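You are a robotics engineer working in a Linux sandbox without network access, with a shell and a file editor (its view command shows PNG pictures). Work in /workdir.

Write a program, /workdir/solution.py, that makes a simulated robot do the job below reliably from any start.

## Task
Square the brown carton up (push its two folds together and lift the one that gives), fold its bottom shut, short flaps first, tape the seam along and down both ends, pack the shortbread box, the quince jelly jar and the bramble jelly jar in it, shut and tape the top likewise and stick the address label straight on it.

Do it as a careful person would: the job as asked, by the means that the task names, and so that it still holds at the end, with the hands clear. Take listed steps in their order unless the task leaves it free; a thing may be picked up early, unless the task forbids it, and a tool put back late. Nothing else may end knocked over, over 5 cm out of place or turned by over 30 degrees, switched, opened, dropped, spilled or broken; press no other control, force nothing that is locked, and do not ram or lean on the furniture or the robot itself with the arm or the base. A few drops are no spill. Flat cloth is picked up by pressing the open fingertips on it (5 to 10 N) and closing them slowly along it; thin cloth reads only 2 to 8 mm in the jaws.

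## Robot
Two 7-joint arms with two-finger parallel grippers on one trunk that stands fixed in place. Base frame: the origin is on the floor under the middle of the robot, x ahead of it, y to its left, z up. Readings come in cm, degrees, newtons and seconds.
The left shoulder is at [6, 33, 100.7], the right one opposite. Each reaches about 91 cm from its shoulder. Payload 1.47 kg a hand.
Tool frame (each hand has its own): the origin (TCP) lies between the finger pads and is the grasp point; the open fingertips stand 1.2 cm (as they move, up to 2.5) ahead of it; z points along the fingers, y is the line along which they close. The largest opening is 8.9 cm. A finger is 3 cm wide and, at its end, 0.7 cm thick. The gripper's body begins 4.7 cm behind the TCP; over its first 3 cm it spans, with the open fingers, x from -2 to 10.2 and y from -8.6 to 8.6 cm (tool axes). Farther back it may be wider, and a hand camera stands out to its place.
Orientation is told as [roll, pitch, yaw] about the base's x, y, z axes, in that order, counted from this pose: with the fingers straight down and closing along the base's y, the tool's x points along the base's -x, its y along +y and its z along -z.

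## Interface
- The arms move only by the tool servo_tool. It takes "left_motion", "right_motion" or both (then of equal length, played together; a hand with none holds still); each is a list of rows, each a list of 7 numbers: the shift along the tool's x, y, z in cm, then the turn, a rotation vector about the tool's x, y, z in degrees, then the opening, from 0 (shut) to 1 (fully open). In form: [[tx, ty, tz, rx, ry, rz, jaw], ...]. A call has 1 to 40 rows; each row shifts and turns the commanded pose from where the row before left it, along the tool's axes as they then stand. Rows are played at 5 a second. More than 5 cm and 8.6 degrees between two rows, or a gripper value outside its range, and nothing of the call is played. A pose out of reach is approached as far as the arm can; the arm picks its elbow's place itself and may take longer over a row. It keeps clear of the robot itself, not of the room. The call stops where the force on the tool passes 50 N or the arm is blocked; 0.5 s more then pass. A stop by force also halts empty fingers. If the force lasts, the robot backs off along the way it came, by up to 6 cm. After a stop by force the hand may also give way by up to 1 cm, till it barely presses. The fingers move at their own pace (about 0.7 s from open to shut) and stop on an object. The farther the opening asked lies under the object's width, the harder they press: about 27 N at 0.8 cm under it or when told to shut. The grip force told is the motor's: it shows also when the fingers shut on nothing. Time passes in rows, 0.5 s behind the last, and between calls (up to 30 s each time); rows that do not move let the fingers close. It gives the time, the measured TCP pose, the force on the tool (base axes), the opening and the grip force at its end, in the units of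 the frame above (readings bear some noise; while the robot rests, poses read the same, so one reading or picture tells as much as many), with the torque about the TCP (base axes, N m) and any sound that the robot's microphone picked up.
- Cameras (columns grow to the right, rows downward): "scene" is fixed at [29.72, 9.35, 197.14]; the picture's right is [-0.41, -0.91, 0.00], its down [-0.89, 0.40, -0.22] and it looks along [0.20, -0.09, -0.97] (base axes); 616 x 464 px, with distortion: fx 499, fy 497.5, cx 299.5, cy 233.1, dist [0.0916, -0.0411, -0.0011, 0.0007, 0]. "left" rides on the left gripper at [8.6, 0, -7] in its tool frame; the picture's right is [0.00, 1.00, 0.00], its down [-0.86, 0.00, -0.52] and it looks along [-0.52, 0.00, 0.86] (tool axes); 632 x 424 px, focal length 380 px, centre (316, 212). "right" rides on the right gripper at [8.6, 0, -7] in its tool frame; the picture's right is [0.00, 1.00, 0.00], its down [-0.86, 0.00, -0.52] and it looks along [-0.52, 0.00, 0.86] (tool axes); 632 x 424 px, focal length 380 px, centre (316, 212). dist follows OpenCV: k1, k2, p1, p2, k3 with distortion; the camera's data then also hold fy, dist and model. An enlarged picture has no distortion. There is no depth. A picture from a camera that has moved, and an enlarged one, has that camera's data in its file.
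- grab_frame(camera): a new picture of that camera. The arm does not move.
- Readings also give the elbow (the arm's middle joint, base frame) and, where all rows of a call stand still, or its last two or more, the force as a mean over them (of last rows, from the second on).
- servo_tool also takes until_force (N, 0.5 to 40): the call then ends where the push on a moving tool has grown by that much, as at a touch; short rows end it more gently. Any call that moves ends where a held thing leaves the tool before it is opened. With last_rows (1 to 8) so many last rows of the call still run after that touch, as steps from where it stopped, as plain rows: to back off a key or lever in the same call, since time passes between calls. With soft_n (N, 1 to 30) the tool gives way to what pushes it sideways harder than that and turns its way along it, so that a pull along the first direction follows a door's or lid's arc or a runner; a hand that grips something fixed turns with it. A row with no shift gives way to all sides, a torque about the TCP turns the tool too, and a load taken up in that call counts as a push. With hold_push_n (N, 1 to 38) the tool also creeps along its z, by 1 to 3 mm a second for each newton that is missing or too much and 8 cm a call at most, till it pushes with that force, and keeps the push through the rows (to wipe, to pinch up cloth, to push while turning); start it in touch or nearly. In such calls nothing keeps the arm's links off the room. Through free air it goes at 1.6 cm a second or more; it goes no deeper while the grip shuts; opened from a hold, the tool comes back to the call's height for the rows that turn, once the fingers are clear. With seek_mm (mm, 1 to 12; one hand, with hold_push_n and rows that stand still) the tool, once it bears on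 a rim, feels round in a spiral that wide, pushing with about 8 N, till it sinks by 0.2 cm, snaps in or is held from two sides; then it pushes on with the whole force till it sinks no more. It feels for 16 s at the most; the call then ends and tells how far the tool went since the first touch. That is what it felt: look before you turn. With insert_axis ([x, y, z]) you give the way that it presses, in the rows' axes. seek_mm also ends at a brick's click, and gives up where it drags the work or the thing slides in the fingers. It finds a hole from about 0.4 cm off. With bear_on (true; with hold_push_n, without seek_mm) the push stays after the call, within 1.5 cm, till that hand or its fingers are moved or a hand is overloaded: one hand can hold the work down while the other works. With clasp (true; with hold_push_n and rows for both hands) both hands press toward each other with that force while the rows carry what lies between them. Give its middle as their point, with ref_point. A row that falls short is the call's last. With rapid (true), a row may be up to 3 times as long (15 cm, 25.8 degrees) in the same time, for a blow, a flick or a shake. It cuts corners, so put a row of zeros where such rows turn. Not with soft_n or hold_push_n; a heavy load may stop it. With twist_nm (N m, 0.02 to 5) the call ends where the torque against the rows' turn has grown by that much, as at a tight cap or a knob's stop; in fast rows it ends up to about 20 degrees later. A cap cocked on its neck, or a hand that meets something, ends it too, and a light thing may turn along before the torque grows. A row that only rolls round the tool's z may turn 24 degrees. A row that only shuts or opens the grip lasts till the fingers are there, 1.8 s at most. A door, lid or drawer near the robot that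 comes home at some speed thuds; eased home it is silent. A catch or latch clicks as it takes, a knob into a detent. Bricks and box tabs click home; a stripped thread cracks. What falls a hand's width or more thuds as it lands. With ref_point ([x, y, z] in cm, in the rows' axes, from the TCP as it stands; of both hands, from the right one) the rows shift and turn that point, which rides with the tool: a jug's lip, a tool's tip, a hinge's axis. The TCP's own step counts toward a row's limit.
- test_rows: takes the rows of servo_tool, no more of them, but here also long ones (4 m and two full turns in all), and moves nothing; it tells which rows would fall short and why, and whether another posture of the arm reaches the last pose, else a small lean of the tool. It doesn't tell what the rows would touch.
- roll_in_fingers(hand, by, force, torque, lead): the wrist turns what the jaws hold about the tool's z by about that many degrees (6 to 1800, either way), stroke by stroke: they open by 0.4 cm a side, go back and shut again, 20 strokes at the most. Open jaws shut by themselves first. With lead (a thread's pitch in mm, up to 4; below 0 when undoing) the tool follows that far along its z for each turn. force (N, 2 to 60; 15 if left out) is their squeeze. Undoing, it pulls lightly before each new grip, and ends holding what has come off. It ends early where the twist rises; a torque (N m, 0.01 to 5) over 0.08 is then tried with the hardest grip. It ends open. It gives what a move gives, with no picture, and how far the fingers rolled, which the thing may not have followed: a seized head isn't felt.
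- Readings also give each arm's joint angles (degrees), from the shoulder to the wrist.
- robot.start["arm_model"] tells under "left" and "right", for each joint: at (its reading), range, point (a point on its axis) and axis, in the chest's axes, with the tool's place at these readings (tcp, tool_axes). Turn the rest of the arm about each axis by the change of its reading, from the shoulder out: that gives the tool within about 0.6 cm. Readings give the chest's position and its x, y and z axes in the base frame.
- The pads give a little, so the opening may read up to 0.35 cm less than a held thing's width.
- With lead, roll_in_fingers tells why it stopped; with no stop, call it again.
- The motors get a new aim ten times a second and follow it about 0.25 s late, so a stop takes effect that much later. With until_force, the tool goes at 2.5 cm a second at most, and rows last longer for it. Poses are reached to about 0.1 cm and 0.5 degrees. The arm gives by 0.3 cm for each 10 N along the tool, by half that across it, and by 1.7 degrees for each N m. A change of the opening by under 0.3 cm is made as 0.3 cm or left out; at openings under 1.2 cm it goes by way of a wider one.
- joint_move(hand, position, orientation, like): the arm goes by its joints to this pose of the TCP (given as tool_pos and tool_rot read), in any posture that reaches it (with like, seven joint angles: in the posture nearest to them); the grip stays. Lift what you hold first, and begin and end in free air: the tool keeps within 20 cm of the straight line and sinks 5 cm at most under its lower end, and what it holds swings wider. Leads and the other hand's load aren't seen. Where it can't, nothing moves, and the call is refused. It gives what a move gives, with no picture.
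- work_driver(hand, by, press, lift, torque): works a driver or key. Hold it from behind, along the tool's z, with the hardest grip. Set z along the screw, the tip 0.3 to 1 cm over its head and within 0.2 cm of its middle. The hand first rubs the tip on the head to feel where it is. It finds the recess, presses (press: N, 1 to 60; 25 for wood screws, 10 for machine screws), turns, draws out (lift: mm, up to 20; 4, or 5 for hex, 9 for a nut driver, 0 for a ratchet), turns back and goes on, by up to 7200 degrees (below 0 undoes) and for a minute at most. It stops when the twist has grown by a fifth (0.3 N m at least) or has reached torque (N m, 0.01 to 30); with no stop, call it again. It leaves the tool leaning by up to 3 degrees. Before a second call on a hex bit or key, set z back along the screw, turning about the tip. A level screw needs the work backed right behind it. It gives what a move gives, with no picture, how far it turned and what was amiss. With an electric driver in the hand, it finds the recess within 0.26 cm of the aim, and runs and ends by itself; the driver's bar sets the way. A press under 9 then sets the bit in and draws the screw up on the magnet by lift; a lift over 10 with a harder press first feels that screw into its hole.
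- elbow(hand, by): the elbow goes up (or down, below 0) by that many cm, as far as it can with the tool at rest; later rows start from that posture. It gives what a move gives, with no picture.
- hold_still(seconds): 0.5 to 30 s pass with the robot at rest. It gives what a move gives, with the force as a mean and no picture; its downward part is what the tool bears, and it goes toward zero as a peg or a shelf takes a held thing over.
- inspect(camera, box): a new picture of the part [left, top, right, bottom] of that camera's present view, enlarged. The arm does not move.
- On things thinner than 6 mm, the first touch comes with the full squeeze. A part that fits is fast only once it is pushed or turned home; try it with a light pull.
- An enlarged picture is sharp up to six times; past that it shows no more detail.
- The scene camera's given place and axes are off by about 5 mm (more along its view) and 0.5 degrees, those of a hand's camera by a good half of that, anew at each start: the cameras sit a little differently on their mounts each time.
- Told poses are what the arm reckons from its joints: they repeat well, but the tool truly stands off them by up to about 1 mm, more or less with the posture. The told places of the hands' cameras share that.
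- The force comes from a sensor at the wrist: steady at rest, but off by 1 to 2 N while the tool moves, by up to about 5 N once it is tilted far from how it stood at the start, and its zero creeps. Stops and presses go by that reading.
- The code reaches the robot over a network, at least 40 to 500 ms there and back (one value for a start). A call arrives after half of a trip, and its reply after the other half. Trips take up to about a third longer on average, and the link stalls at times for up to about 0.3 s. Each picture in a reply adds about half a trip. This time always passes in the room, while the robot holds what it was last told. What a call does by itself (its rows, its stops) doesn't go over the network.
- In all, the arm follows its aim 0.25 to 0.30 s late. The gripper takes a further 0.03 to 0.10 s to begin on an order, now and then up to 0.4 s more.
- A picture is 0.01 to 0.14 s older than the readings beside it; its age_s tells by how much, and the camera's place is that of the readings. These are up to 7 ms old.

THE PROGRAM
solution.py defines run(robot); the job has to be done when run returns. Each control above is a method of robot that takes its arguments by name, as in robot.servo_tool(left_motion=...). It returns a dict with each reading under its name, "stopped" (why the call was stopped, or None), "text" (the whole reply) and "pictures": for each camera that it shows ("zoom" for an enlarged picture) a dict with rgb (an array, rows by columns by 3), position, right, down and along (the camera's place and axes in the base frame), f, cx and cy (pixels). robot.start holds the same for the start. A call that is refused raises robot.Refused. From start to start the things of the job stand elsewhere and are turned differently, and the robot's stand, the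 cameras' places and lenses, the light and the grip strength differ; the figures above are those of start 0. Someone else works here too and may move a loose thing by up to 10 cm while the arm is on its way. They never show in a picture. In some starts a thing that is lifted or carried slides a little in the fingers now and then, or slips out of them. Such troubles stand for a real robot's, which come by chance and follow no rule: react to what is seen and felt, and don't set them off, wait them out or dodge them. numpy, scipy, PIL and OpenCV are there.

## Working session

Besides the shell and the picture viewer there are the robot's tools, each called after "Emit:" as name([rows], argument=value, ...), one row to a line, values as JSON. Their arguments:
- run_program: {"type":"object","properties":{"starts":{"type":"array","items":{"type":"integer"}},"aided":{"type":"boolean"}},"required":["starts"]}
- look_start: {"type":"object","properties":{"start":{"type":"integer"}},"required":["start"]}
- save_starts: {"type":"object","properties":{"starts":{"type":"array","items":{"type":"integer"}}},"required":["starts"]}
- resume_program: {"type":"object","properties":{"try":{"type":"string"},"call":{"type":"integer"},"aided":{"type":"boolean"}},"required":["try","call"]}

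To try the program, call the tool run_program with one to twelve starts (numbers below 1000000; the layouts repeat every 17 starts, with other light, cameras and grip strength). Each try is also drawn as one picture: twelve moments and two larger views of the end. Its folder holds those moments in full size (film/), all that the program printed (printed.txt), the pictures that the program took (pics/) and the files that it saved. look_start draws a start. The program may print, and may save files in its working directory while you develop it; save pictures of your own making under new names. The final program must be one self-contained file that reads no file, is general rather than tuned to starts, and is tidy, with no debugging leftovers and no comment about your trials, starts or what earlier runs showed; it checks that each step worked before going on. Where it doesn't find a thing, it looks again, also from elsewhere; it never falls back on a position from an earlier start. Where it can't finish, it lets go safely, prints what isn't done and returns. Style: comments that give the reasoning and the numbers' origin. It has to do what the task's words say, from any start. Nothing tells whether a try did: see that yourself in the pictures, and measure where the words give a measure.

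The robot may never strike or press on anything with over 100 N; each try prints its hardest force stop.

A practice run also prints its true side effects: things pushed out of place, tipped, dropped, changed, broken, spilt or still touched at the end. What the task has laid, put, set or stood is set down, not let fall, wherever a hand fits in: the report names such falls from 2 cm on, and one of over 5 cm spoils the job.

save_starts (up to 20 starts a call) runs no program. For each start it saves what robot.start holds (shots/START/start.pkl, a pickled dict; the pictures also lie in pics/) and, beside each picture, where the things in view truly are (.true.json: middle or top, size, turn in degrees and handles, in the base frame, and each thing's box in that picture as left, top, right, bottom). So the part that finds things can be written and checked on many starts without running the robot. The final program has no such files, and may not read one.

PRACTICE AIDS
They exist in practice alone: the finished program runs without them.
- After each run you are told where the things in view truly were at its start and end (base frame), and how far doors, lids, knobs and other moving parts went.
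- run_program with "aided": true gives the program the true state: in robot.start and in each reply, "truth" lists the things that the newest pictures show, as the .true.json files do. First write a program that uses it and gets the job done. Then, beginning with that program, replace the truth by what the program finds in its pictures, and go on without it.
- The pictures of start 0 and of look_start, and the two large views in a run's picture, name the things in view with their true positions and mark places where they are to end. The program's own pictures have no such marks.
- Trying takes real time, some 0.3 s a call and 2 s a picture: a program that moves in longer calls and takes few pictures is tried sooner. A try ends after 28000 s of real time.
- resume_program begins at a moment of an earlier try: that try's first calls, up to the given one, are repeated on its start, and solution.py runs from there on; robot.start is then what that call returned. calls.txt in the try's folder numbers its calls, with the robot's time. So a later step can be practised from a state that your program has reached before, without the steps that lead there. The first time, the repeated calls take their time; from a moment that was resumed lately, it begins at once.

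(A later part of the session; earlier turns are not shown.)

```bash
cd /workdir; cat src/p2_move.py
```

```text
# ---------------------------------------------------------------- moving

Pose = namedtuple("Pose", "at axes jaw", defaults=(None,))  # of the TCP; jaw None: as it is
STROKE = 8.88  # the jaws' full opening
HALF_FINGER = 1.5
MOST_ROWS = 40  # in one call
CAMERA_AT = vec(8.6, 0, -7)  # in the tool's frame, with the picture's right, down and depth
CAMERA_AXES = np.array([[0, 1, 0], [-0.856, 0, -0.517], [-0.517, 0, 0.856]])
READY = {"left": vec(55, 31, 106), "right": vec(55, -31, 106)}  # 10 cm above the tallest carton
EASY_JOINTS = (0, 10, 0, 100, 0, 70, 0)  # elbow up and every joint far from its ends
# From the arm's model: upper arm and forearm (65) less a margin, and the wrist's middle,
# which lies behind the TCP and beside the tool's axis.
ARM, WRIST, WRIST_OFFSET = 63.0, 24.7, 7.6


class Setback(Exception):
    """A move went otherwise than meant; the step may be tried afresh."""


class Dropped(Setback):
    """The held thing has left the fingers."""


def tips_at(point, axes, jaw):
    """The pose that has the middle between the fingertips at point.

    The fingers swing on links of 5.5 cm, so they reach farther the more they close.
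    """
    ahead = math.sqrt(5.5 ** 2 - (jaw * STROKE / 2 - 0.9) ** 2) - 2.98
    return Pose(point - axes[:, 2] * ahead, axes, jaw)


def camera_at(eye, target, up=X):
    """The pose, with open fingers, from which the hand's camera looks from eye at target."""
    along = unit(target - eye)
    right = unit(np.cross(along, up))
    axes = np.column_stack([right, np.cross(along, right), along]) @ CAMERA_AXES
    axes = Rotation.from_matrix(axes).as_matrix()
    return Pose(eye - axes @ CAMERA_AT, axes, 1)


def shifted(pose, shift, jaw=None):
    return Pose(pose.at + shift, pose.axes, pose.jaw if jaw is None else jaw)


def beyond_reach(hand, pose):
    x, y, z = pose.axes.T @ (pose.at - SHOULDER[hand])
    return max(0, math.hypot(math.hypot(x, y) - WRIST_OFFSET, z - WRIST) - ARM)


def within_reach(hand, pose):
    """The pose, drawn in toward the shoulder as far as the arm needs."""
    inward = -heading(bearing(pose.at - pose.axes[:, 2] * WRIST - SHOULDER[hand]))
    for _ in range(3):
        pose = shifted(pose, inward * beyond_reach(hand, pose))
    return pose


def leant(hand, pose):
    """The pose, with the wrist tipped toward the shoulder as far as the arm needs, and that angle."""
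    axis = np.cross(pose.at - SHOULDER[hand], UP)
    for angle in range(46):
        tipped = pose._replace(axes=turn(axis, angle) @ pose.axes)
        if not beyond_reach(hand, tipped):
            break
    return tipped, angle


class Arms:
    """Moves the hands through poses in the base frame and keeps track of where they are told to be.

    That is not where they are: the arms give like springs, and a push is made by aiming
    into the thing.
    """

    def __init__(self, robot):
        self.robot = robot
        self.last = robot.start
        self.aim = {hand: Pose(None, None, 1) for hand in HANDS}
        self.carrying = None  # the hand that holds a thing; no move changes its grip
        self.heard = []
        self.settle()

    def measured(self, hand):
        return Pose(vec(*self.last[hand + "_tool_pos"]), rpy(*self.last[hand + "_tool_rot"]), self.aim[hand].jaw)

    def force(self, hand):
        return vec(*self.last[hand + "_ft_force"])

    def width(self, hand):
        return self.last[hand + "_grip_width"]

    def settle(self, hands=HANDS):
        """Takes the measured pose for the aim, as the robot does after a stop."""
        for hand in hands:
            self.aim[hand] = self.measured(hand)

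    def note(self, reply):
        """Takes in a move's reply, and returns why it was stopped, if it was."""
        self.last = reply
        self.heard += re.findall(r"rip|snap|thud", " ".join(re.findall(r"heard: (.*)", reply["text"])))
        hand = self.carrying
        if hand and re.search(rf"\({hand} hand\): the held thing left|^(?!.*hand\)).*held thing left", reply["stopped"] or ""):
            self.carrying = None
            self.settle()
            raise Dropped(f"the {hand} hand lost what it held")
        return reply["stopped"]

    def interpolate(self, paths, step, swing):
        """One pose a row for each hand; the hands pass their n-th waypoints together."""
        trails = {hand: [self.aim[hand]] for hand in paths}
        for k in range(max(map(len, paths.values()))):
            legs = {}
            for hand, path in paths.items():
                here, there = trails[hand][-1], path[min(k, len(path) - 1)]
                legs[hand] = (here, there.at - here.at, Rotation.from_matrix(here.axes.T @ there.axes).as_rotvec(),
                              here.jaw if there.jaw is None or hand == self.carrying else there.jaw)
            count = max(1, *(math.ceil(max(np.linalg.norm(shift) / step, np.degrees(np.linalg.norm(spin)) / swing))
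                             for _, shift, spin, _ in legs.values()))
            for hand, (here, shift, spin, jaw) in legs.items():
                trails[hand] += [Pose(here.at + shift * s, here.axes @ cv2.Rodrigues(spin * s)[0], jaw)
                                 for s in np.arange(1, count + 1) / count]
        return {hand: trail[1:] for hand, trail in trails.items()}

    def rows(self, hand, trail):
        rows = []
        for here, there in zip([self.aim[hand]] + trail, trail):
            spin = Rotation.from_matrix(here.axes.T @ there.axes).as_rotvec(degrees=True)
            rows.append([float(v) for v in (*here.axes.T @ (there.at - here.at), *spin, min(1, max(0, there.jaw)))])
        return rows

    def move(self, step=4.0, swing=8.0, touch=None, **paths):
        """Plays lists of poses (left=, right=), at most step cm and swing degrees a row.

        With touch, it ends where the push has grown by that much, and returns whether it did.
        """
        trails, shortfalls = self.interpolate(paths, step, swing), 0
        while trails:
            motions = {hand + "_motion": self.rows(hand, trail[:MOST_ROWS]) for hand, trail in trails.items()}
            before = dict(self.aim)
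            stop = self.note(self.robot.servo_tool(**motions, **({"until_force": touch} if touch else {})))
            text = self.last["text"]
            row = re.search(r"(?:stopped in|as far as the arm can:) row (\d+)", text)
            done = min(int(row[1]) if row else MOST_ROWS, *map(len, trails.values()))
            self.aim.update({hand: trail[done - 1] for hand, trail in trails.items()})
            short = re.findall(r"(left|right) hand out of reach", text)
            self.settle(HANDS if stop else short)
            shortfalls += bool(short)
            if "as was asked" in text:
                return True
            if stop and "left the tool" not in text:
                raise Setback(f"the arm was stopped: {stop}")
            if "leant on" in text or shortfalls > 2:
                raise Setback("the arm met something or fell short")
            rest = {hand: trail[done:] for hand, trail in trails.items() if trail[done:]}
            if stop:
                # Card that only passed between the fingers counts as held too. Go on, and
                # give a resting hand back the push that the stop took from it.
                rest = {hand: trails[hand][done - 1:] if hand in trails else [before[hand]] for hand in HANDS}
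            trails = rest and self.interpolate(rest, step * 1.05, swing * 1.05)
        return False

    def go(self, hand, *poses, **options):
        return self.move(**{hand: poses}, **options)

    def shift(self, hand, shift, **options):
        return self.go(hand, shifted(self.aim[hand], shift), **options)

    def approach(self, **options):
        """A move through what should be free air. 10 N is twice the sensor's error on the move."""
        if self.move(touch=10, **options):
            raise Setback("something was in the way")

    def grip(self, hand, jaw):
        self.go(hand, *[self.aim[hand]._replace(jaw=jaw)] * 2)

    def press(self, hand, normal, force, zero, stiffness=15, limit=2.5):
        """Creeps against a face until it pushes back with that force; at most limit cm."""
        gone = 0
        for _ in range(14):
            missing = force - (self.force(hand) - zero) @ normal
            if abs(missing) < max(1, 0.12 * force):
                break
            creep = float(np.clip(missing / stiffness, -0.5, 0.5))
            gone += creep
            if gone > limit:
                raise Setback("what was to be pressed gave way")
            self.shift(hand, -normal * creep)
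        return gone

    def travel(self, hand, pose, like=EASY_JOINTS):
        """A long way through free air. It goes by the joints, which rows would wind up to their ends."""
        pose = within_reach(hand, pose)
        goal = dict(hand=hand, position=pose.at.tolist(), like=[float(q) for q in like],
                    orientation=Rotation.from_matrix(pose.axes @ FINGERS_DOWN).as_euler("xyz", degrees=True).tolist())
        # From a stretched or twisted posture there may be no way. Rows then bring the hand high
        # in front of its shoulder, where it has room to swing, and next lower its fingers.
        here = self.aim[hand]
        roomy = here._replace(at=READY[hand] + UP * 6)
        lowered = roomy._replace(axes=cv2.Rodrigues(np.cross(UP, here.axes[:, 2]))[0] @ here.axes)
        for detour in (roomy, lowered, None):
            try:
                stop = self.note(self.robot.joint_move(**goal))
                break
            except self.robot.Refused as refusal:
                if detour is None:
                    raise Setback(f"the {hand} arm finds no way: {refusal}") from None
                self.go(hand, within_reach(hand, detour))
        self.settle(HANDS if stop else [hand])
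        if stop:
            raise Setback(f"the arm was stopped: {stop}")
        if pose.jaw not in (None, self.aim[hand].jaw):
            self.grip(hand, pose.jaw)

    def raise_elbow(self, hand):
        with contextlib.suppress(self.robot.Refused):  # it is as high as it goes
            self.settle(HANDS if self.note(self.robot.elbow(hand=hand, by=8)) else [hand])

    def ready(self, hand):
        if np.linalg.norm(self.aim[hand].at - READY[hand]) > 1:
            self.travel(hand, Pose(READY[hand], rpy(0, 0, 180)))
```

```bash
cd /workdir; sed -n 1,420p src/p3_job.py
```

```text
# ---------------------------------------------------------------- the job

TABLE_HEIGHT = 74.0  # a standard bench; the first touch makes it exact
WORK_X = 61.5  # the carton is well on the table here, and both arms reach all its sides
CROSSWISE = -90  # the carton's yaw when its length runs from left to right
GOOD_MATCH = 0.72  # a true fit gives over 0.85, one on another thing under 0.6

# width is where the fingers grip, radius covers the footprint, lean is how far the hand leans
# on it, and slot is its place in the carton: along, across, and the hand's yaw to the carton.
Good = namedtuple("Good", "name shape width height radius lean slot")
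GOODS = (Good("shortbread box", SHORTBREAD, 5.0, 4.5, 6.0, 0, (3.3, 0.0, 180)),
         Good("quince jelly jar", QUINCE, 4.5, 6.0, 2.6, 8, (-3.3, 2.95, 180)),
         Good("bramble jelly jar", BRAMBLE, 4.5, 6.0, 2.6, 8, (-3.3, -2.95, 0)))
UPRIGHT_REACH = 69.5  # from the shoulder, with the fingers straight down and the elbow still bent

# The gun is held from above near the front of its handle, as close to its centre of weight as
# the fingers get. The lower edge of its nose and the roller's axle are given in the tool's frame.
GUN_LENGTH = 24.5  # from the middle of the handle to the nose
NOSE, TAIL, ROLLER, ROLLER_RADIUS = vec(-21.7, 0, 3.1), 8.7, vec(-20.5, -3.17, 0.2), 1.2
PINCHED = 3.2  # from the label's middle to the fingertips
TAPE_DOWN = 4.2  # how far the tape goes down the ends: nearly half the wall


def carton_axes(yaw):
    """Along the carton, to the robot's right, and across it, away from the robot."""
    return heading(yaw), heading(yaw + 90)


def flap_stances(foot):
    """The upright carton from open to shut. A flap springs back by nearly half of its fold."""
    return [standing(foot, *flaps) for flaps in ((0, 0, 0), (50, 0, 0), (86, 50, 0), (86, 50, 50))]


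def clasp(middle, yaw, gap, pitch, toe):
    """Both hands with their fingertips gap outside the short walls, toed in toward middle.

    Two spread fingertips a side hold the carton against turning between them.
    """
    along, across = carton_axes(yaw)
    poses = {}
    for hand, out, lift, inward in zip(HANDS, (-along, along), np.broadcast_to(pitch, 2), np.broadcast_to(toe, 2)):
        forward = across * sind(lift) - UP * cosd(lift)
        axes = frame(forward * cosd(inward) - out * sind(inward), out)
        poses[hand] = tips_at(middle + out * (END + gap) + axes[:, 0] * HALF_FINGER, axes, 0.4)
    return poses


def on_nose(nose, yaw, pitch):
    """The right hand's pose with the gun's nose there, pointing along yaw and down by pitch."""
    axes = frame(-UP * cosd(pitch) - heading(yaw) * sind(pitch), UP * sind(pitch) - heading(yaw) * cosd(pitch))
    return Pose(nose - axes @ NOSE, axes, 0.6)


def gun_way(gun, home):
    """The right hand's poses from the lying gun till it hangs nose down, and its joints at the first.

    The gun is nose heavy and may swivel in the fingers, so its nose stays close over the table
    until it is upright. It is turned half round, which unwinds the last joint: steeply, to keep
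    the handle off the carton, and a little to the left of its home, to keep the roll off the label.
    """
    nose = gun.at + heading(gun.yaw) * GUN_LENGTH
    end = vec(58, home.at[1] + 4.5, gun.at[2] + 3.5)
    outward = bearing(end - SHOULDER["right"])
    spin = wrap(bearing(gun.at - SHOULDER["right"]) - gun.yaw - 179) - 1
    way = [on_nose(nose, gun.yaw, 0)]
    way += [within_reach("right", on_nose(nose + UP * 0.4, gun.yaw + spin * pitch / 600, pitch))
            for pitch in (2, 12, 24, 35)]
    nose = (way[-1].at + way[-1].axes @ NOSE) * vec(1, 1, 0) + UP * end[2]
    spin += wrap(outward + 180 - gun.yaw - spin)
    stations = [(nose + (end - nose) * s, gun.yaw + spin * s, 36 + 21 * sind(gun.yaw + spin * s) ** 2)
                for s in np.linspace(0.12, 1, 9)]
    stations += [(end + vec(x, 0, z), outward + 180, pitch) for x, z, pitch in ((5, 0, 63), (11, 0, 90), (11, 7, 90))]
    way += [within_reach("right", on_nose(*station)) for station in stations]
    return way, (outward, 20, 0, 80, 0, 80, np.clip(spin, -165, 165))


def pinch(middle, yaw, tilt, jaw=0):
    """The right hand, tilted down, with its fingertips at the near end of a label that lies there."""
    along = heading(yaw)
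    return tips_at(middle - along * PINCHED, frame(along * cosd(tilt) - UP * sind(tilt), np.cross(along, UP)), jaw)


def together(stations):
    return {hand: [poses[hand] for poses in stations] for hand in HANDS}


class Job:
    def __init__(self, robot):
        self.robot = robot
        self.arms = Arms(robot)
        self.table = TABLE_HEIGHT
        self.mounts = {hand: np.zeros(6) for hand in HANDS}
        self.views = []  # the newest pictures of the carton, while it has not been touched since
        self.carton = self.gun = self.gun_home = self.label = None
        self.handle_width = None  # in the hand's picture, as the gun was gripped
        self.goods = {}
        self.fallen = set()  # the jars that were last seen lying; their place is then that of the lid
        self.free = None  # the plan's cells where the table is bare
        self.put_back = None  # takes what a hand carries back to where it came from

    # ------------------------------------------------------------ looking

    def picture(self, hand):
        return View(self.robot.grab_frame(camera=hand)["pictures"][hand], self.mounts[hand])

    def look(self, **poses):
        """A picture from each of these poses; the hands then go back to their starting posture."""
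        views = []
        for hand, pose in poses.items():
            self.arms.ready("right" if hand == "left" else "left")
            self.arms.travel(hand, pose)
            views.append(self.picture(hand))
        self.arms.ready(hand)
        return views

    def stand_aside(self, hand, room=36):
        side = 1 if hand == "left" else -1
        y = side * max(side * self.carton.at[1] + room, 30)
        self.arms.travel(hand, Pose(vec(48, y, self.table + 37), rpy(0, 10, 180)))

    def overview(self, y):
        """High over the table's front edge: the picture takes in a strip 80 cm wide."""
        return camera_at(vec(48, y, self.table + 50), vec(60, y, self.table))

    def overviews(self, name, hand, views=()):
        """The given pictures, and then new ones of that hand's half of the table, till a thing is found."""
        if views:
            yield views
        for y in (30, 55, 8, 42):
            yield self.look(**{hand: self.overview(y if hand == "left" else -y)})
        raise Failed(f"the {name} is not to be seen")

    def search(self, shape, name, hand, views=(), least=GOOD_MATCH, **limits):
        for views in self.overviews(name, hand, views):
            found = find(views, shape, self.table, vec(WORK_X, views[0].eye[1]), **limits)
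            if found.match > least:
                return found

    def carton_view(self, hand):
        """From the front and the side, so that the upright corners stand against the table."""
        x, y = min(self.carton.at[0], 66), self.carton.at[1]
        side = 1 if hand == "left" else -1
        return camera_at(vec(x - 17, y + 17 * side, self.table + 46), vec(x - 3, y + 2 * side, self.table + 6))

    def see_carton(self, *shapes):
        """Finds the carton in whichever of these stances fits best, and returns that one's number."""
        for again in (False, True):
            if again or not self.views:
                self.views = self.look(**{hand: self.carton_view(hand) for hand in HANDS})
            fits = [find(self.views, shape, self.table, self.carton.at, CROSSWISE, 30, 80) for shape in shapes]
            best = int(np.argmax([found.match for found in fits]))
            moved = flat_distance(fits[best].at, self.carton.at)
            if fits[best].match > GOOD_MATCH / 2:
                self.carton = fits[best]
            if fits[best].match > GOOD_MATCH and (again or moved < 12):
                return best
        raise Failed("the carton does not stand as it should")

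    def survey(self):
        for hand in sorted(HANDS, key=lambda h: flat_distance(self.arms.aim[h].at, READY[h]), reverse=True):
            self.arms.ready(hand)
        views = self.look(left=self.overview(28), right=self.overview(-30))
        self.free = sum(view.plan(view.masks["table"], self.table) for view in views) > 0.5
        self.carton = self.search(FLAT, "flat carton", "left", views, yaw=CROSSWISE, yaw_range=80)
        for good in GOODS:
            self.search_good(good, views[:1])
        self.gun = self.search(GUN, "tape gun", "right", views[1:])
        self.label = self.search(LABEL, "label", "right", views[1:])

    def feel_table(self):
        """Touches the table's top on the clear spot nearest to the middle of the work."""
        room = cv2.distanceTransform(self.free.astype(np.uint8), cv2.DIST_L2, 5) * PLAN_STEP
        far = np.hypot(PLAN_X[:, None] - 58, PLAN_Y[None] - self.gun.at[1] - 6)
        i, j = np.unravel_index(np.argmin(far + 1000 * (room < 3)), far.shape)
        hand = "left" if PLAN_Y[j] > 0 else "right"
        down = tips_at(vec(PLAN_X[i], PLAN_Y[j], self.table), rpy(0, 0, 180), 0)
        self.arms.travel(hand, shifted(down, UP * 18))
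        self.arms.go(hand, shifted(down, UP * 4))
        if not self.arms.go(hand, shifted(down, -UP * 2), step=0.3, touch=3):
            raise Setback("the table is not where it was seen")
        felt = self.arms.measured(hand).at[2] - down.at[2]
        self.arms.shift(hand, UP * 18)
        self.arms.ready(hand)
        self.table += felt

    # ------------------------------------------------------------ trying and checking

    def achieve(self, done, action, tries=3):
        """Repeats an action until a look shows that it has worked."""
        trouble = "it did not come out right"
        for _ in range(tries):
            if self.attempt(done):
                return
            try:
                action()
            except Setback as setback:
                trouble = str(setback)
                self.withdraw()
            self.views = []
        if not self.attempt(done):
            raise Failed(trouble)

    def attempt(self, action, tries=4):
        """Repeats an action that checks itself."""
        for _ in range(tries):
            try:
                return action()
            except Setback as setback:
                trouble = str(setback)
                self.views = []
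                self.withdraw()
        raise Failed(trouble)

    def withdraw(self):
        """Brings both hands clear and empty. What one of them still carries goes back to its place."""
        arms = self.arms
        for hand in sorted(HANDS, key=lambda h: h == arms.carrying):
            for let_go in (self.put_back, self.put_back, self.put_down):
                if hand == arms.carrying:
                    with contextlib.suppress(Setback):
                        let_go()
            with contextlib.suppress(Setback):  # the other hand may still come clear
                here = arms.measured(hand)
                if here.at[2] < self.table + 26:
                    back = shifted(here, UP * 1.5 - here.axes[:, 2] * 4)
                    high = shifted(back, UP * max(0, self.table + 28 - back.at[2]))
                    arms.go(hand, within_reach(hand, back), within_reach(hand, high), step=2)
                if arms.carrying:
                    self.stand_aside(hand, 50)
        for hand in HANDS:
            with contextlib.suppress(Setback):
                arms.ready(hand)

    def put_down(self):
        """The last resort: lowers what is carried until it rests on whatever is below, and lets go."""
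        arms, hand = self.arms, self.arms.carrying
        arms.shift(hand, UP * (self.table + 2.5 - arms.aim[hand].at[2]), step=0.5, touch=3)
        arms.carrying = None
        arms.grip(hand, 1)

    # ------------------------------------------------------------ making room

    def work_y(self, beside_gun):
        """So far left of the gun's handle, but no farther right than the left arm reaches."""
        return max(self.gun.at[1] + beside_gun, -5)

    def in_the_way(self, x, y, radius):
        """Whether the flat carton, or the left hand at the carton's end, will pass over this spot.

        The hand and its camera stand out 28 cm from the carton's middle when it clasps, and its
        knuckles would meet the standing flaps when it takes a good from within 18 cm.
        """
        zones = (5, self.work_y(31) + 28), (9, self.work_y(31) + 18), (12, self.work_y(32.5) + 13)
        return np.any([(x - radius < WORK_X + depth) & (y - radius < edge) for depth, edge in zones], 0)

    def extra_lean(self, good, at):
        """Leaning the hand brings the wrist nearer to the shoulder, for things beyond upright reach."""
        beyond = flat_distance(at, SHOULDER["left"]) - UPRIGHT_REACH
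        return max(0, math.degrees(math.asin(np.clip(beyond / WRIST, -1, 0.7))) - good.lean)

    def needs_parking(self, good):
        found = self.goods[good]
        ends = [0] if good.shape.period == 0 else [-3.5, 3.5]  # the box counts as two discs
        discs = [found.at + heading(found.yaw) * end for end in ends]
        return self.extra_lean(good, found.at) > 1 or any(self.in_the_way(x, y, 2.8) for x, y, _ in discs)

    def parking_spot(self, good, farthest=np.inf):
        """The nearest clear spot out of the way, and the height at which the good can get there."""
        x, y = np.meshgrid(PLAN_X, PLAN_Y, indexing="ij")
        start = self.goods[good].at
        room = cv2.distanceTransform(self.free.astype(np.uint8), cv2.DIST_L2, 5) * PLAN_STEP
        reach = np.hypot(x - SHOULDER["left"][0], y - SHOULDER["left"][1])
        usable = (room > good.radius + 2) & (reach < UPRIGHT_REACH - 1) & (x < farthest)
        usable &= ~self.in_the_way(x, y, good.radius + 0.7)
        length = np.maximum(np.hypot(x - start[0], y - start[1]), 0.1)
        crossed = np.zeros_like(usable)
        for other, found in self.goods.items():
            if other is not good:
                dx, dy = found.at[:2] - start[:2]
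                usable &= np.hypot(x - found.at[0], y - found.at[1]) > good.radius + other.radius + 3
                share = np.clip(((x - start[0]) * dx + (y - start[1]) * dy) / length ** 2, 0, 1)
                crossed |= (np.hypot((x - start[0]) * share - dx, (y - start[1]) * share - dy)
                            < good.radius + other.radius + 1.5)
        if not usable.any():
            raise Failed(f"there is no room to put the {good.name} aside")
        best = np.unravel_index(np.argmin(np.where(usable, length + 10 * crossed, np.inf)), x.shape)
        return vec(x[best], y[best], self.table), 8 if crossed[best] else 2

    def mark_free(self, good):
        at = self.goods[good].at
        self.free |= (np.hypot(PLAN_X[:, None] - at[0], PLAN_Y[None] - at[1]) < good.radius + 3) & (
            PLAN_X[:, None] > PLAN_X[self.free.sum(1) > 40][0])

    def make_room(self):
        for good in sorted(GOODS, key=lambda g: -self.goods[g].at[1]):
            self.achieve(lambda: not self.needs_parking(good), lambda: self.park(good), tries=4)

    def park(self, good):
        self.make_graspable(good)
        start = self.pick(good)
        self.mark_free(good)
        spot, lift = self.parking_spot(good)
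        end = start._replace(at=vec(*spot[:2], start.at[2]))
        self.arms.go("left", within_reach("left", shifted(start, UP * lift)), shifted(end, UP * lift), step=2)
        self.set_down(good, end)
        self.goods[good] = self.goods[good]._replace(at=spot)
        self.make_graspable(good)
        self.arms.go("left", within_reach("left", shifted(self.arms.aim["left"], UP * 8)))

    # ------------------------------------------------------------ handling the goods

    def grasp_pose(self, good):
        """The left hand's pose on the good, and its axes once the good hangs square in the jaws."""
        found = self.goods[good]
        outward = bearing(found.at - SHOULDER["left"])
        if good.shape.period:
            yaw = outward + wrap(found.yaw - outward, 180)
        else:
            def clear(yaw):  # the open fingers stand 3.5 to 4.7 cm from the jar's axis
                fingers = [found.at + heading(yaw + 90) * side for side in (-4.1, 4.1)]
                return min([4.5] + [flat_distance(f, o.at) for f in fingers for g, o in self.goods.items() if g is not good])
            yaw = max((outward + d for d in (0, 25, -25, 50, -50, 75)), key=clear)
        extra = self.extra_lean(good, found.at)
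        axes = turn(np.cross(heading(outward), UP), extra) @ rpy(0, good.lean, 180 + yaw)
        at = vec(*found.at[:2], self.table + good.height + 0.6)  # high, to keep the hand above the flaps
        return Pose(at, axes, (good.width + 2.6) / STROKE), rpy(0, good.lean + extra * cosd(yaw - outward), 180 + yaw)

    def see_good(self, good, views, guess, radius):
        """Whether the good shows there; if so, its place is noted."""
        found = find(views, good.shape, self.table, guess, radius=radius)
        if found.match > GOOD_MATCH:
            self.fallen.discard(good)
        elif good.shape.period == 0:
            found = find(views, fallen_lid(good.shape.colour), self.table, guess, radius=radius)
            if found.match < 0.5:  # the jar may hide a part of it
                return False
            self.fallen.add(good)
        else:
            return False
        self.goods[good] = found
        return True

    def search_good(self, good, views=()):
        for views in self.overviews(good.name, "left", views):
            if self.see_good(good, views, vec(WORK_X + 10, 35), 45):
                return

    def go_over(self, grasp):
        """Brings the open left hand 9 cm behind that pose, by a high way if it has far to go."""
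        above, here = within_reach("left", shifted(grasp, -grasp.axes[:, 2] * 9, 1)), self.arms.aim["left"]
        if flat_distance(here.at, above.at) > 5 or np.trace(here.axes.T @ above.axes) < 2:  # turned by 60
            self.arms.go("left", within_reach("left", shifted(here, UP * max(0, self.table + 24 - here.at[2]))))
            self.arms.travel("left", above._replace(at=vec(*above.at[:2], self.table + 26)))
        self.arms.go("left", above)
        return above

    def hover(self, good):
        """Finds the good from close over it, until it stays where it was seen."""
        for _ in range(4):
            before = self.goods[good]
            above = self.go_over(self.grasp_pose(good)[0])
            for aside in (0, 12, -12):  # glare on its top moves with the camera
                if aside:
                    eye = above.at + above.axes @ (CAMERA_AT + Y * aside) + UP * 10
                    way = shifted(above, UP * 12), camera_at(eye, before.at, above.axes[:, 0])
                    self.arms.go("left", *[within_reach("left", pose) for pose in way])
                if self.see_good(good, [self.picture("left")], before.at, 14):
                    break
            else:
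                self.search_good(good)
            if flat_distance(self.goods[good].at, before.at) < 2:
                return
        raise Setback(f"the {good.name} does not stay in its place")

    def make_graspable(self, good):
        """Finds the good anew, and sets right what a fall or another hand has done to it."""
        for _ in range(3):
            self.hover(good)
            found = self.goods[good]
            crosswise = abs(sind(found.yaw - bearing(found.at - SHOULDER["left"]))) if good.shape.period else 0
            if good in self.fallen:
                self.stand_up(good)
            elif self.extra_lean(good, found.at) * crosswise > 13:  # the far finger would pass over it
                self.draw_near(good)
            else:
                return
        raise Setback(f"the {good.name} cannot be taken as it lies")

    def draw_near(self, good):
        """Slides the box into upright reach under the spread fingertips, clear of the other goods."""
        arms, found = self.arms, self.goods[good]
        outward, beyond = bearing(found.at - SHOULDER["left"]), flat_distance(found.at, SHOULDER["left"]) - UPRIGHT_REACH
        end = max((found.at - heading(outward + d) * beyond for d in (0, 20, -20)), key=lambda at: min(
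            [10] + [flat_distance(at, other.at) for other in self.goods.values() if other is not found]))
        axes = rpy(0, self.extra_lean(good, found.at) + 3, 180 + outward)
        top = tips_at(found.at + UP * good.height + axes[:, 0] * HALF_FINGER, axes, 0.3)
        self.go_over(shifted(top, UP * 2))
        arms.approach(left=[shifted(top, UP)], step=1)
        arms.press("left", UP, 7, arms.force("left"))
        arms.shift("left", end - found.at, step=1)
        arms.shift("left", UP * 6)
        self.goods[good] = found._replace(at=end)

    def stand_up(self, good):
        """Takes a fallen jar by its body and stands it on a clear spot near the table's front edge.

        The hand leans over the lid by 15 degrees at first, and the other way by 66 at last, where it
        nearly touches the table. The jar rights itself from what is left of the quarter turn.
        """
        arms, lid = self.arms, self.goods[good].at
        view, = self.look(left=camera_at(lid + vec(-1, 0, 32), lid))
        if not self.see_good(good, [view], lid, 14) or good not in self.fallen:
            return
        lid, axis = self.goods[good].at, heading(self.goods[good].yaw)
        sides = np.array([[lid + axis * s * side + UP * good.radius for s in np.linspace(1.5, 5, 15)] for side in (1, -1)])
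        bare = view.sample(view.masks["table"], view.project(sides)).sum(1)
        axis *= 1 if bare[0] > bare[1] else -1  # from the base to the lid, beyond which the table shows
        held = 3.2  # the fingers take it that far from its base
        grasp, _ = leant("left", Pose(lid - axis * (5.5 - held) + UP * 3.3, frame(-UP * cosd(15) - axis * sind(15), axis), 0.9))
```

```bash
cd /workdir; sed -n 420,820p src/p3_job.py
```

```text
        grasp, _ = leant("left", Pose(lid - axis * (5.5 - held) + UP * 3.3, frame(-UP * cosd(15) - axis * sind(15), axis), 0.9))
        self.mark_free(good)
        spot, _ = self.parking_spot(good, WORK_X - 2)
        yaw = 180 + bearing(spot - SHOULDER["left"])
        end = Pose(spot + UP * (held + 0.5), rpy(0, 66, yaw))
        self.take(good, grasp, 2 * good.radius, grasp)
        arms.go("left", within_reach("left", shifted(grasp, UP * 20)))
        arms.travel("left", Pose(end.at + UP * 22, rpy(0, 0, yaw)))
        arms.go("left", shifted(end, UP * 12), shifted(end, UP * 2), step=2)
        arms.go("left", shifted(end, -UP), step=0.3, touch=3)
        arms.carrying = None
        arms.grip("left", 0.9)
        arms.shift("left", UP * 20, step=2)
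        self.goods[good] = self.goods[good]._replace(at=spot)

    def take(self, good, grasp, width, rest):
        """Grips the good at grasp. Should it have to go back, the hand sets it down at rest."""
        arms = self.arms
        self.go_over(grasp)
        arms.go("left", within_reach("left", shifted(grasp, -grasp.axes[:, 2] * 7)))
        arms.approach(left=[grasp], step=1)
        arms.grip("left", (width - 1.6) / STROKE)
        if abs(arms.width("left") - width) > 0.9:  # a box on its side is 0.5 narrower
            arms.grip("left", 1)
            raise Setback(f"the fingers missed the {good.name}")

        def put_back():
            way = [shifted(pose, UP * max(0, self.table + 26 - pose.at[2])) for pose in (arms.aim["left"], rest)]
            arms.go("left", *[within_reach("left", pose) for pose in (*way, shifted(rest, UP * 2))], step=3)
            self.set_down(good, rest)
        arms.carrying, self.put_back = "left", put_back

    def pick(self, good):
        """Grips the good. Returns the hand's pose there, turned so that the good hangs upright."""
        grasp, axes = self.grasp_pose(good)
        start = Pose(grasp.at, axes)
        self.take(good, grasp, good.width, start)
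        return start

    def set_down(self, good, pose, rise=9):
        """Lowers the good until it stands, lets go and lifts the hand."""
        self.arms.go("left", shifted(pose, -UP * 0.8), step=0.3, touch=3)
        self.arms.carrying = None
        self.arms.grip("left", (good.width + 1) / STROKE)
        self.arms.go("left", within_reach("left", shifted(self.arms.aim["left"], UP * rise)), step=2)

    def slot(self, good):
        along, across = carton_axes(self.carton.yaw)
        return self.carton.at + along * good.slot[0] + across * good.slot[1] + UP * 2 * BOARD

    def is_packed(self, good):
        """Whether the good's colour shows in the carton's mouth, on a patch of 3 square cm at least."""
        view, = self.look(left=camera_at(self.carton.at + vec(-4, 2, 44), self.carton.at))
        mouth = block((0, 0, 2 * SHUT_END), (LENGTH, WIDTH, 0)) @ turn(UP, self.carton.yaw).T + self.carton.at
        pixels = np.sum(silhouette(view.size, [view.project(mouth)]) & view.masks[good.shape.colour])
        return pixels * (40 / view.focal) ** 2 > 3

    def pack(self, good):
        """Lowers the good into its slot.

        The hand is nearly as wide as the carton is long, so the slots lie near the middle. Its
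        camera stays outside the nearest long flap, and its lean keeps its body inside that flap.
        """
        arms = self.arms
        self.see_carton(standing(SHUT_END))
        if good not in self.goods:
            self.search_good(good)
        self.make_graspable(good)
        if self.extra_lean(good, self.goods[good].at) > 1:
            self.park(good)
        start = self.pick(good)
        first, last = bearing(start.axes[:, 0]) + 180, self.carton.yaw + 90 + good.slot[2]
        end = Pose(self.slot(good) + UP * (start.at[2] - self.table), rpy(0, good.lean, last))
        clear = UP * (SHUT_END + OPEN_END + 2)  # over the standing flaps
        inward = (self.carton.at - self.slot(good)) * vec(0.5, 0.5, 0)
        between = Pose((start.at + end.at) / 2 + clear, rpy(0, good.lean, (first + last) / 2))
        way = shifted(start, UP * 3), shifted(start, clear), between, shifted(end, clear + inward)
        arms.go("left", *[within_reach("left", pose) for pose in way], step=3, swing=7)
        along, across = carton_axes(self.carton.yaw)
        for outward, aside in ((0, 0), (0.6, 0.4), (0.6, -0.4)):  # should it land on another good
            target = shifted(end, along * math.copysign(outward, good.slot[0]) + across * aside)
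            arms.go("left", shifted(target, UP * 11 + inward), shifted(target, UP * 8), shifted(target, UP * 1.2),
                    step=1, touch=5)
            if arms.aim["left"].at[2] < target.at[2] + 2:
                self.set_down(good, target, rise=20)
                del self.goods[good]
                return
            arms.shift("left", UP * 4, step=2)
        arms.go("left", shifted(end, clear + inward), between, step=3)
        raise Setback(f"the {good.name} does not go into its place")

    # ------------------------------------------------------------ squaring the carton

    def flat_is_placed(self):
        self.see_carton(FLAT)
        goal = vec(WORK_X, self.work_y(32.5))
        return flat_distance(self.carton.at, goal) < 1.5 and abs(self.carton.yaw - CROSSWISE) < 7

    def place_flat(self):
        """Slides the flat carton, under the fingertips of both hands, to where they reach its folds."""
        arms, yaw = self.arms, self.carton.yaw
        start = self.carton.at + heading(yaw) * WIDTH / 2
        end = vec(WORK_X, self.work_y(32.5) - WIDTH / 2, self.table)

        def station(share, up):
            """The hands lean toward their shoulders, for reach."""
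            poses = {}
            for hand, side in zip(HANDS, (-10, 10)):
                point = start + (end - start) * share + heading(yaw + (CROSSWISE - yaw) * share) * side
                outward = heading(bearing(start - SHOULDER[hand]))
                axes = frame(outward * sind(25) - UP * cosd(25), outward)
                poses[hand] = tips_at(point + UP * (2 * BOARD + up) + axes[:, 0] * HALF_FINGER, axes, 0)
            return poses
        arms.move(**together([station(0, 18), station(0, 9)]))
        arms.approach(**together([station(0, 1)]), step=1)
        depth = {hand: arms.press(hand, UP, 8, arms.force(hand)) - 1 for hand in HANDS}
        way = together([station(share, 0) for share in np.linspace(0, 1, 5)])
        arms.move(**{hand: [shifted(pose, -UP * depth[hand]) for pose in way[hand]] for hand in HANDS}, step=2)
        arms.move(**together([station(1, 16)]))

    def calibrate(self):
        """Sees the flat carton from three sides with each camera, and corrects the cameras' mounts."""
        middle = self.carton.at + heading(self.carton.yaw) * WIDTH / 2
        views = list(self.views)
        for back, aside, height, spin in ((9, 22, 42, 75), (12, 14, 40, -25)):
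            views += self.look(**{hand: camera_at(middle + vec(-back, aside * side, height), middle + vec(-1, 4 * side, 0),
                                                  heading(-spin * side)) for hand, side in zip(HANDS, (1, -1))})
        found = fit(views, FLAT, self.table, vec(*self.carton.at[:2], self.carton.yaw), list(self.mounts.values()))
        if found.match < GOOD_MATCH:  # the carton has been moved meanwhile
            for mount in self.mounts.values():
                mount[:] = 0
            raise Setback("the pictures of the flat carton do not agree")
        self.carton = found

    def square(self):
        """Pushes the two folds together and lifts the right one, which gives.

        The left fingertips brace the left fold. The creases spring back by 45 degrees, so the
        right hand leans the carton on, past square, as far as the creases go.
        """
        arms, origin = self.arms, self.carton.at
        along, across = carton_axes(self.carton.yaw)
        give = 0.103  # cm that each arm yields sideways to one newton, at this reach
        first, left_fold = self.carton.form[0], -LENGTH / 2
        slide = 10 if first < 10 else 0  # it is let slide to the right, to keep the left hand off the goods

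        def brace(s, tilt=6, z=0.0):
            axes = frame(along * sind(tilt) - UP * cosd(tilt), -along)
            corner = origin + along * s + UP * (z + 2 * HALF_FINGER * sind(tilt) - 0.05)
            return tips_at(corner + axes[:, 0] * HALF_FINGER, axes, 0.5)

        def lifter(s, z, tilt=13, gap=6):
            """The right hand with the pad of its outer finger at s and z."""
            axes = frame(-along * sind(tilt) - UP * cosd(tilt), across)
            pad = origin + along * s + UP * z
            return tips_at(pad - (along * cosd(tilt) - UP * sind(tilt)) * gap / 2, axes, gap / STROKE)

        def astride(skew, slid, push, down, tilt, gap=3.5):
            """The right hand astride the lifted fold: one fingertip on each wall."""
            r = WIDTH - gap * sind(tilt) / sind(skew) * min(1, (skew - 16) / 45)
            return lifter(slid + LENGTH / 2 + r * cosd(skew) + BOARD * sind(skew) - push,
                          2 * BOARD + r * sind(skew) - down, tilt, gap)

        def station(skew, slack=0.0, up=0.0):
            """Both hands at that skew. The push that it takes falls as the walls rise."""
            force, slid, tilt, gap = (np.interp(skew, (25, 35, 45, 65, 85), column) for column in (
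                (17, 12, 10, 8, 6), vec(0, 0.1, 0.3, 0.7, 1) * slide, (14, 18, 22, 28, 30), (6, 5.5, 5, 4, 3.5)))
            push = -slack or force * give
            lean = max(6, skew - 64)  # the brace leans away from the rising wall
            rise = 2 * HALF_FINGER * sind(lean) * cosd(skew) / sind(skew) if skew > 60 else 0
            return {"left": brace(slid + left_fold + push + rise - 0.3 * sind(skew), lean, up),
                    "right": astride(skew, slid, push, -up, tilt, gap)}

        def flat_station(angle, push, up=0.0):
            return {"left": brace(left_fold + push, z=up),
                    "right": lifter(LENGTH / 2 + WIDTH * cosd(angle) - push, 2 * BOARD + WIDTH * sind(angle) + up)}

        if first < 10:
            arms.move(**together([flat_station(0, -1, up) for up in (16, 9)]))
            arms.approach(**together([flat_station(0, -1, 1.2)]), step=1)
            arms.move(**together([flat_station(0, -1, 0.05)]), step=0.6)
            push = 26 * give  # the pad has to carry the fold by friction alone at first
            arms.move(**together([flat_station(0, push)]), step=0.6)
            arms.move(**together([flat_station(angle, push) for angle in (8, 16)]), step=0.5)
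        else:  # an earlier attempt has left it half open
            arms.move(**together([station(first, 2, up) for up in (18, 9)]))
            arms.approach(**together([station(first, 2, 1.2)]), step=1)
            arms.move(**together([station(first, 1.5, 0.05)]), step=0.6)
        # The jaws lag behind the arms, so each stretch is a call of its own.
        for stretch in ((25, 35, 45, 55, 65), (75, 85, 92)):
            if stretch[-1] > first:
                arms.move(**together([station(skew) for skew in stretch if skew > first]), step=1.2)
        # From here the right hand alone holds the carton, by pressing it onto the table.
        arms.go("right", astride(92, slide, 0.6, 1.3, 30), step=0.6)
        arms.go("left", brace(slide - 11.8, 28), brace(slide - 14, 28, 3), brace(slide - 17, 10, 20), step=2)
        arms.go("left", Pose(vec(45, origin[1] + 24, self.table + 28), rpy(0, 0, 180)))
        for last in (107, 122, 137):
            arms.go("right", *[astride(a, slide, 0.5, np.interp(a, (92, 115, 148), (1.3, 0.7, 0.4)), min(30, 90 - a / 2))
                               for a in (last - 10, last - 5, last)], step=1)
        arms.go("right", *[astride(a, slide, 0, 0, min(30, 90 - a / 2)) for a in (128, 117, 105, 92)],
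                astride(88, slide, -2, -4, 30), astride(88, slide, -4, -12, 20), step=1.5)
        self.carton = self.carton._replace(at=origin + along * slide)

    # ------------------------------------------------------------ turning and moving the carton

    def tumble(self, goal, ahead, below):
        """Clasps the short walls and turns the carton's near side up.

        ahead and below are how far it reaches from the walls' middle, away from the robot and down.
        """
        arms, yaw = self.arms, self.carton.yaw
        along, across = carton_axes(yaw)
        offset, toe, pitch, squeeze = 1.5, 45, 65, 0.9  # the offset keeps the hands clear of the table
        start = self.carton.at + UP * (below + offset) - across * offset
        if below == SIDE:  # on its side it may still lean
            start += along * (below + offset) * cosd(self.carton.form[0])
        end = vec(*goal, self.table + ahead + offset - 0.1)
        arms.move(**together([clasp(start + UP * 16 - across * 3, yaw, 4, 30, toe), clasp(start + UP * 8, yaw, 3, pitch, toe)]))
        arms.approach(**together([clasp(start, yaw, 2, pitch, toe)]), step=1)
        self.squeeze(clasp(start, yaw, -squeeze, pitch, toe))
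        stations = []
        for s in np.linspace(0, 1, 7):  # the lowest corner stays 1.2 cm above the table
            height = self.table + (below + offset) * cosd(90 * s) + (ahead + offset) * sind(90 * s) + 1.2
            stations.append(clasp(vec(*(start + (end - start) * s)[:2], height), yaw + (CROSSWISE - yaw) * s,
                                  -squeeze, pitch - 90 * s, toe))
        self.carton = self.carton._replace(at=vec(*goal, self.table))
        arms.move(**together(stations + [clasp(end, CROSSWISE, -squeeze, pitch - 90, toe)]), step=1.5)
        arms.move(**together([clasp(end, CROSSWISE, 1, pitch - 90, toe)]), step=0.7)
        arms.move(**together([clasp(end, CROSSWISE, 3, pitch - 90, toe), clasp(end + UP * 16, CROSSWISE, 5, 0, toe)]))

    def squeeze(self, poses):
        """Closes the clasp, and checks that both hands feel the carton between them."""
        arms = self.arms
        before = {hand: arms.force(hand) for hand in HANDS}
        arms.move(**together([poses]), step=0.8)
        apart = unit(poses["left"].at - poses["right"].at)
        felt = [(arms.force(hand) - before[hand]) @ apart * side for hand, side in zip(HANDS, (1, -1))]
        if not 2 < np.mean(felt) < 22:
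            arms.move(**{hand: [shifted(poses[hand], apart * side * 4)] for hand, side in zip(HANDS, (1, -1))}, step=1)
            raise Setback("the hands did not get hold of the carton")

    def turn_over(self, before, after, ahead, below):
        def goal():
            return WORK_X + 1, self.work_y(31)  # it settles a little toward the robot
        self.achieve(lambda: self.see_carton(before, after) == 1, lambda: self.tumble(goal(), ahead, below))

    def bring(self, stances, y, yaw):
        """Has the carton, which is in one of these upright stances, stand at that place and yaw."""
        goal = vec(WORK_X, y, self.table)

        def there():
            self.see_carton(*stances)
            return flat_distance(self.carton.at, goal) < 2.5 and abs(self.carton.yaw - yaw) < 5
        self.achieve(there, lambda: self.carry(goal, yaw, stances[0].level + 0.8))

    def carry(self, goal, yaw, height):
        arms, start, first = self.arms, self.carton.at + UP * height, self.carton.yaw
        end, squeeze = goal + UP * height, 0.7

        def station(middle, yaw, gap):  # these leans suit both arms at any yaw that is needed
            return clasp(middle, yaw, gap, (15, 50), (40, 35))
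        arms.move(**together([station(start + UP * 18, first, 4), station(start + UP * 10, first, 3)]))
        arms.approach(**together([station(start + UP * 3, first, 2.5), station(start, first, 1.5)]), step=1)
        self.squeeze(station(start, first, -squeeze))
        self.carton = self.carton._replace(at=goal)
        arms.move(**together([station(start + (end - start) * s + UP, first + (yaw - first) * s, -squeeze)
                              for s in np.linspace(0, 1, 6)] + [station(end - UP * 0.1, yaw, -squeeze)]), step=1.5)
        arms.move(**together([station(end, yaw, 1)]), step=0.7)
        arms.move(**together([station(end, yaw, 2.5), station(end + UP * 18, yaw, 4)]))

    # ------------------------------------------------------------ folding the flaps

    def at_mouth(self, foot):
        """Gives points by their place outward from the middle, across and up from the short flaps' creases."""
        along, across = carton_axes(self.carton.yaw)
        middle = self.carton.at + UP * (foot + SHORT_WALL / 2)
        outward = {"left": -along, "right": along}
        return outward, across, lambda hand, out, x, z: middle + outward[hand] * out + across * x + UP * z

    def fold_short_flaps(self, foot):
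        """Pushes both short flaps in, past level, which takes most of the spring out of their creases."""
        outward, across, point = self.at_mouth(foot)

        def poke(angle, r, up=0.0):
            """Both hands' shut fingertips on the flaps at that angle, r from the creases."""
            off = BOARD + 0.65 * abs(cosd(angle + 20))  # the board, and half the fingertips
            s, z = LENGTH / 2 - r * sind(angle) + off * cosd(angle), r * cosd(angle) + off * sind(angle) + up
            return {hand: tips_at(point(hand, s, 0, z), frame(-UP * cosd(20) - out * sind(20), across), 0)
                    for hand, out in outward.items()}
        self.arms.move(**together([poke(-30, 6, 12), poke(-30, 6, 6)]))
        self.arms.approach(**together([poke(-25, 6)]), step=1)
        # The fingertips slide toward the creases, so that their friction holds the carton down.
        self.arms.move(**together([poke(angle, r) for angle, r in ((-5, 5.5), (15, 4.9), (30, 4.5), (45, 4.2), (60, 4.0),
                                                                   (80, 3.9), (100, 3.9), (110, 3.9))]), step=0.8)
        self.arms.move(**together([poke(110, 3.9, 6), poke(-20, 6, 6), poke(-30, 6, 12)]), step=1.5)

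    def fold_long_flaps(self, foot):
        """Folds the far and then the near long flap over the short ones.

        A long flap jams on a short one that has sprung up. So each hand comes in from its end
        with the jaws spread, holds its short flap down with one finger, and closes the other
        finger over the long flap. The two hands' sideways pushes cancel.
        """
        arms = self.arms
        outward, across, point = self.at_mouth(foot)

        def span(hand, near, far, down):
            """The hand with the lower inner corners of its fingertips at near and far."""
            under = np.cross(unit(far - near), outward[hand])
            under *= -np.sign(under[2])
            axes = frame(under * cosd(66) - outward[hand] * sind(66), under)  # flatter, the camera meets the wall
            jaw = min(1, np.linalg.norm(far - near) / STROKE)
            return tips_at((near + far) / 2 - axes[:, 0] * HALF_FINGER - UP * down, axes, jaw)

        def on_flap(angle, r):
            """Across and up, for a point outside the far flap, r from its crease."""
            return (WIDTH / 2 - r * sind(angle) + BOARD * cosd(angle), 0.4 + r * cosd(angle) + BOARD * sind(angle))

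        def spread(hand, out, z, down=0.0, roll=8):
            near = point(hand, out, -1.1, z)
            return span(hand, near, near + (across * cosd(roll) + UP * sind(roll)) * STROKE, down)

        def far_flap(hand, angle, r, z=-0.4, down=1.5):
            return span(hand, point(hand, 8.5, -1.1, z), point(hand, 8.5, *on_flap(angle, r)), down)

        def near_flap(hand, angle, r, down=2.0, out=8, room=0):
            x, z = on_flap(angle, r)
            return span(hand, point(hand, out, -x - room, z), point(hand, out, 1.3 - room, 0.85), down)

        def both(pose, *stations):
            return {hand: [pose(hand, *station) for station in stations] for hand in HANDS}

        arms.move(**both(spread, (17, 12), (16, 6)))
        arms.approach(**both(spread, (15, 2.6), (8.5, 2.6)), step=1)
        arms.move(**both(spread, (8.5, -0.4, 1.5, 12)), step=0.8)
        # The jaws lag behind the arms, so each stretch is a call of its own.
        for stretch in ([(-15, 2.3), (0, 2.5), (15, 3.0), (30, 3.4)], [(45, 3.6), (60, 3.5)],
                        [(75, 3.4), (88, 3.4)], [(90, 3.4, 1.6, 1)]):
            arms.move(**both(far_flap, *stretch), step=0.5, swing=3)
        for hand in HANDS:  # one hand at a time changes its hold; the other keeps the far flap down
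            here = arms.aim[hand]
            arms.go(hand, shifted(here, UP * 2.5), shifted(here, UP * 2.5 + outward[hand] * 6))
            arms.go(hand, *[near_flap(hand, -25, 2.4, -1, 14, 1.5)] * 3)
            arms.go(hand, near_flap(hand, -25, 2.4, -1, 8, 1.5), step=2)
            arms.go(hand, near_flap(hand, -25, 2.4, -0.5), near_flap(hand, -22, 2.4), step=0.5)
        for stretch in ([(0, 3.2), (15, 3.9), (30, 4.3)], [(45, 4.3), (60, 4.0)], [(75, 3.6), (90, 3.3)]):
            arms.move(**both(near_flap, *stretch), step=0.5, swing=3)
        arms.move(**{hand: [shifted(arms.aim[hand], UP * z + outward[hand] * s) for z, s in ((3, 0), (5, 1), (7, 7), (16, 9))]
                     for hand in HANDS}, step=1.5)

    def flaps_in(self, foot):
        """Whether the near, right, far and left flap are folded in, by the outline that agrees best."""
        self.see_carton(*flap_stances(foot))
        seen = self.carton

        def match(flap, angle):
            form = seen.form.copy()
            form[flap] = angle
            return agreement(self.views, standing(foot), placed(standing(foot), self.table, *seen.at[:2], seen.yaw, *form))
        return [max((-10, 0, 10, 35, 50, 70, 90), key=lambda angle: match(flap, angle)) > 30 for flap in (1, 2, 3, 4)]

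    def fold_shut(self, foot):
        def in_place(fold):
            self.bring(flap_stances(foot), self.work_y(31), CROSSWISE)
            fold(foot)
        self.achieve(lambda: all(self.flaps_in(foot)[1::2]), lambda: in_place(self.fold_short_flaps))
        self.achieve(lambda: all(self.flaps_in(foot)), lambda: in_place(self.fold_long_flaps))

    # ------------------------------------------------------------ the tape gun

    def find_gun(self):
        """Brings the right hand over the gun and finds it from there, until it stays where it was seen."""
        for _ in range(4):
            before = self.gun
            way, joints = gun_way(before, before)
            self.arms.travel("right", shifted(way[0], UP * 20 + way[0].axes[:, 0] * 4, 1), joints)
            found = find([self.picture("right")], GUN, self.table, before.at, before.yaw, 14, 40)
            if found.match > GOOD_MATCH:
                self.gun = found
            else:  # the carton may hide half of it
                self.gun = self.search(GUN, "tape gun", "right", least=GOOD_MATCH / 2)
            if self.gun_astray():
                self.fetch_gun()
                raise Setback("the tape gun is out of its lane")
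            if self.gun is found and flat_distance(found.at, before.at) < 2 and abs(wrap(found.yaw - before.yaw)) < 10:
                return
        raise Setback("the tape gun does not stay in its place")

    def gun_astray(self):
        """Whether it has fallen beyond upright reach, or too near the carton or the label for the hand."""
        gun, home = self.gun, self.gun_home
        if not home:
            return False
        ends = gun.at, gun.at + heading(gun.yaw) * GUN_LENGTH
        off_lane = any(abs(y - home.at[1] - 2.5) > (10 if x > 76 else 5.5) for x, y, _ in ends)  # both end at x 74
        return off_lane or beyond_reach("right", gun_way(gun, home)[0][0]) > 1

    def fetch_gun(self):
        """Slides the gun into its lane under two fingertips on its hub, where its weight is.

        It is turned the shorter way, so it may end with its handle to the back.
```

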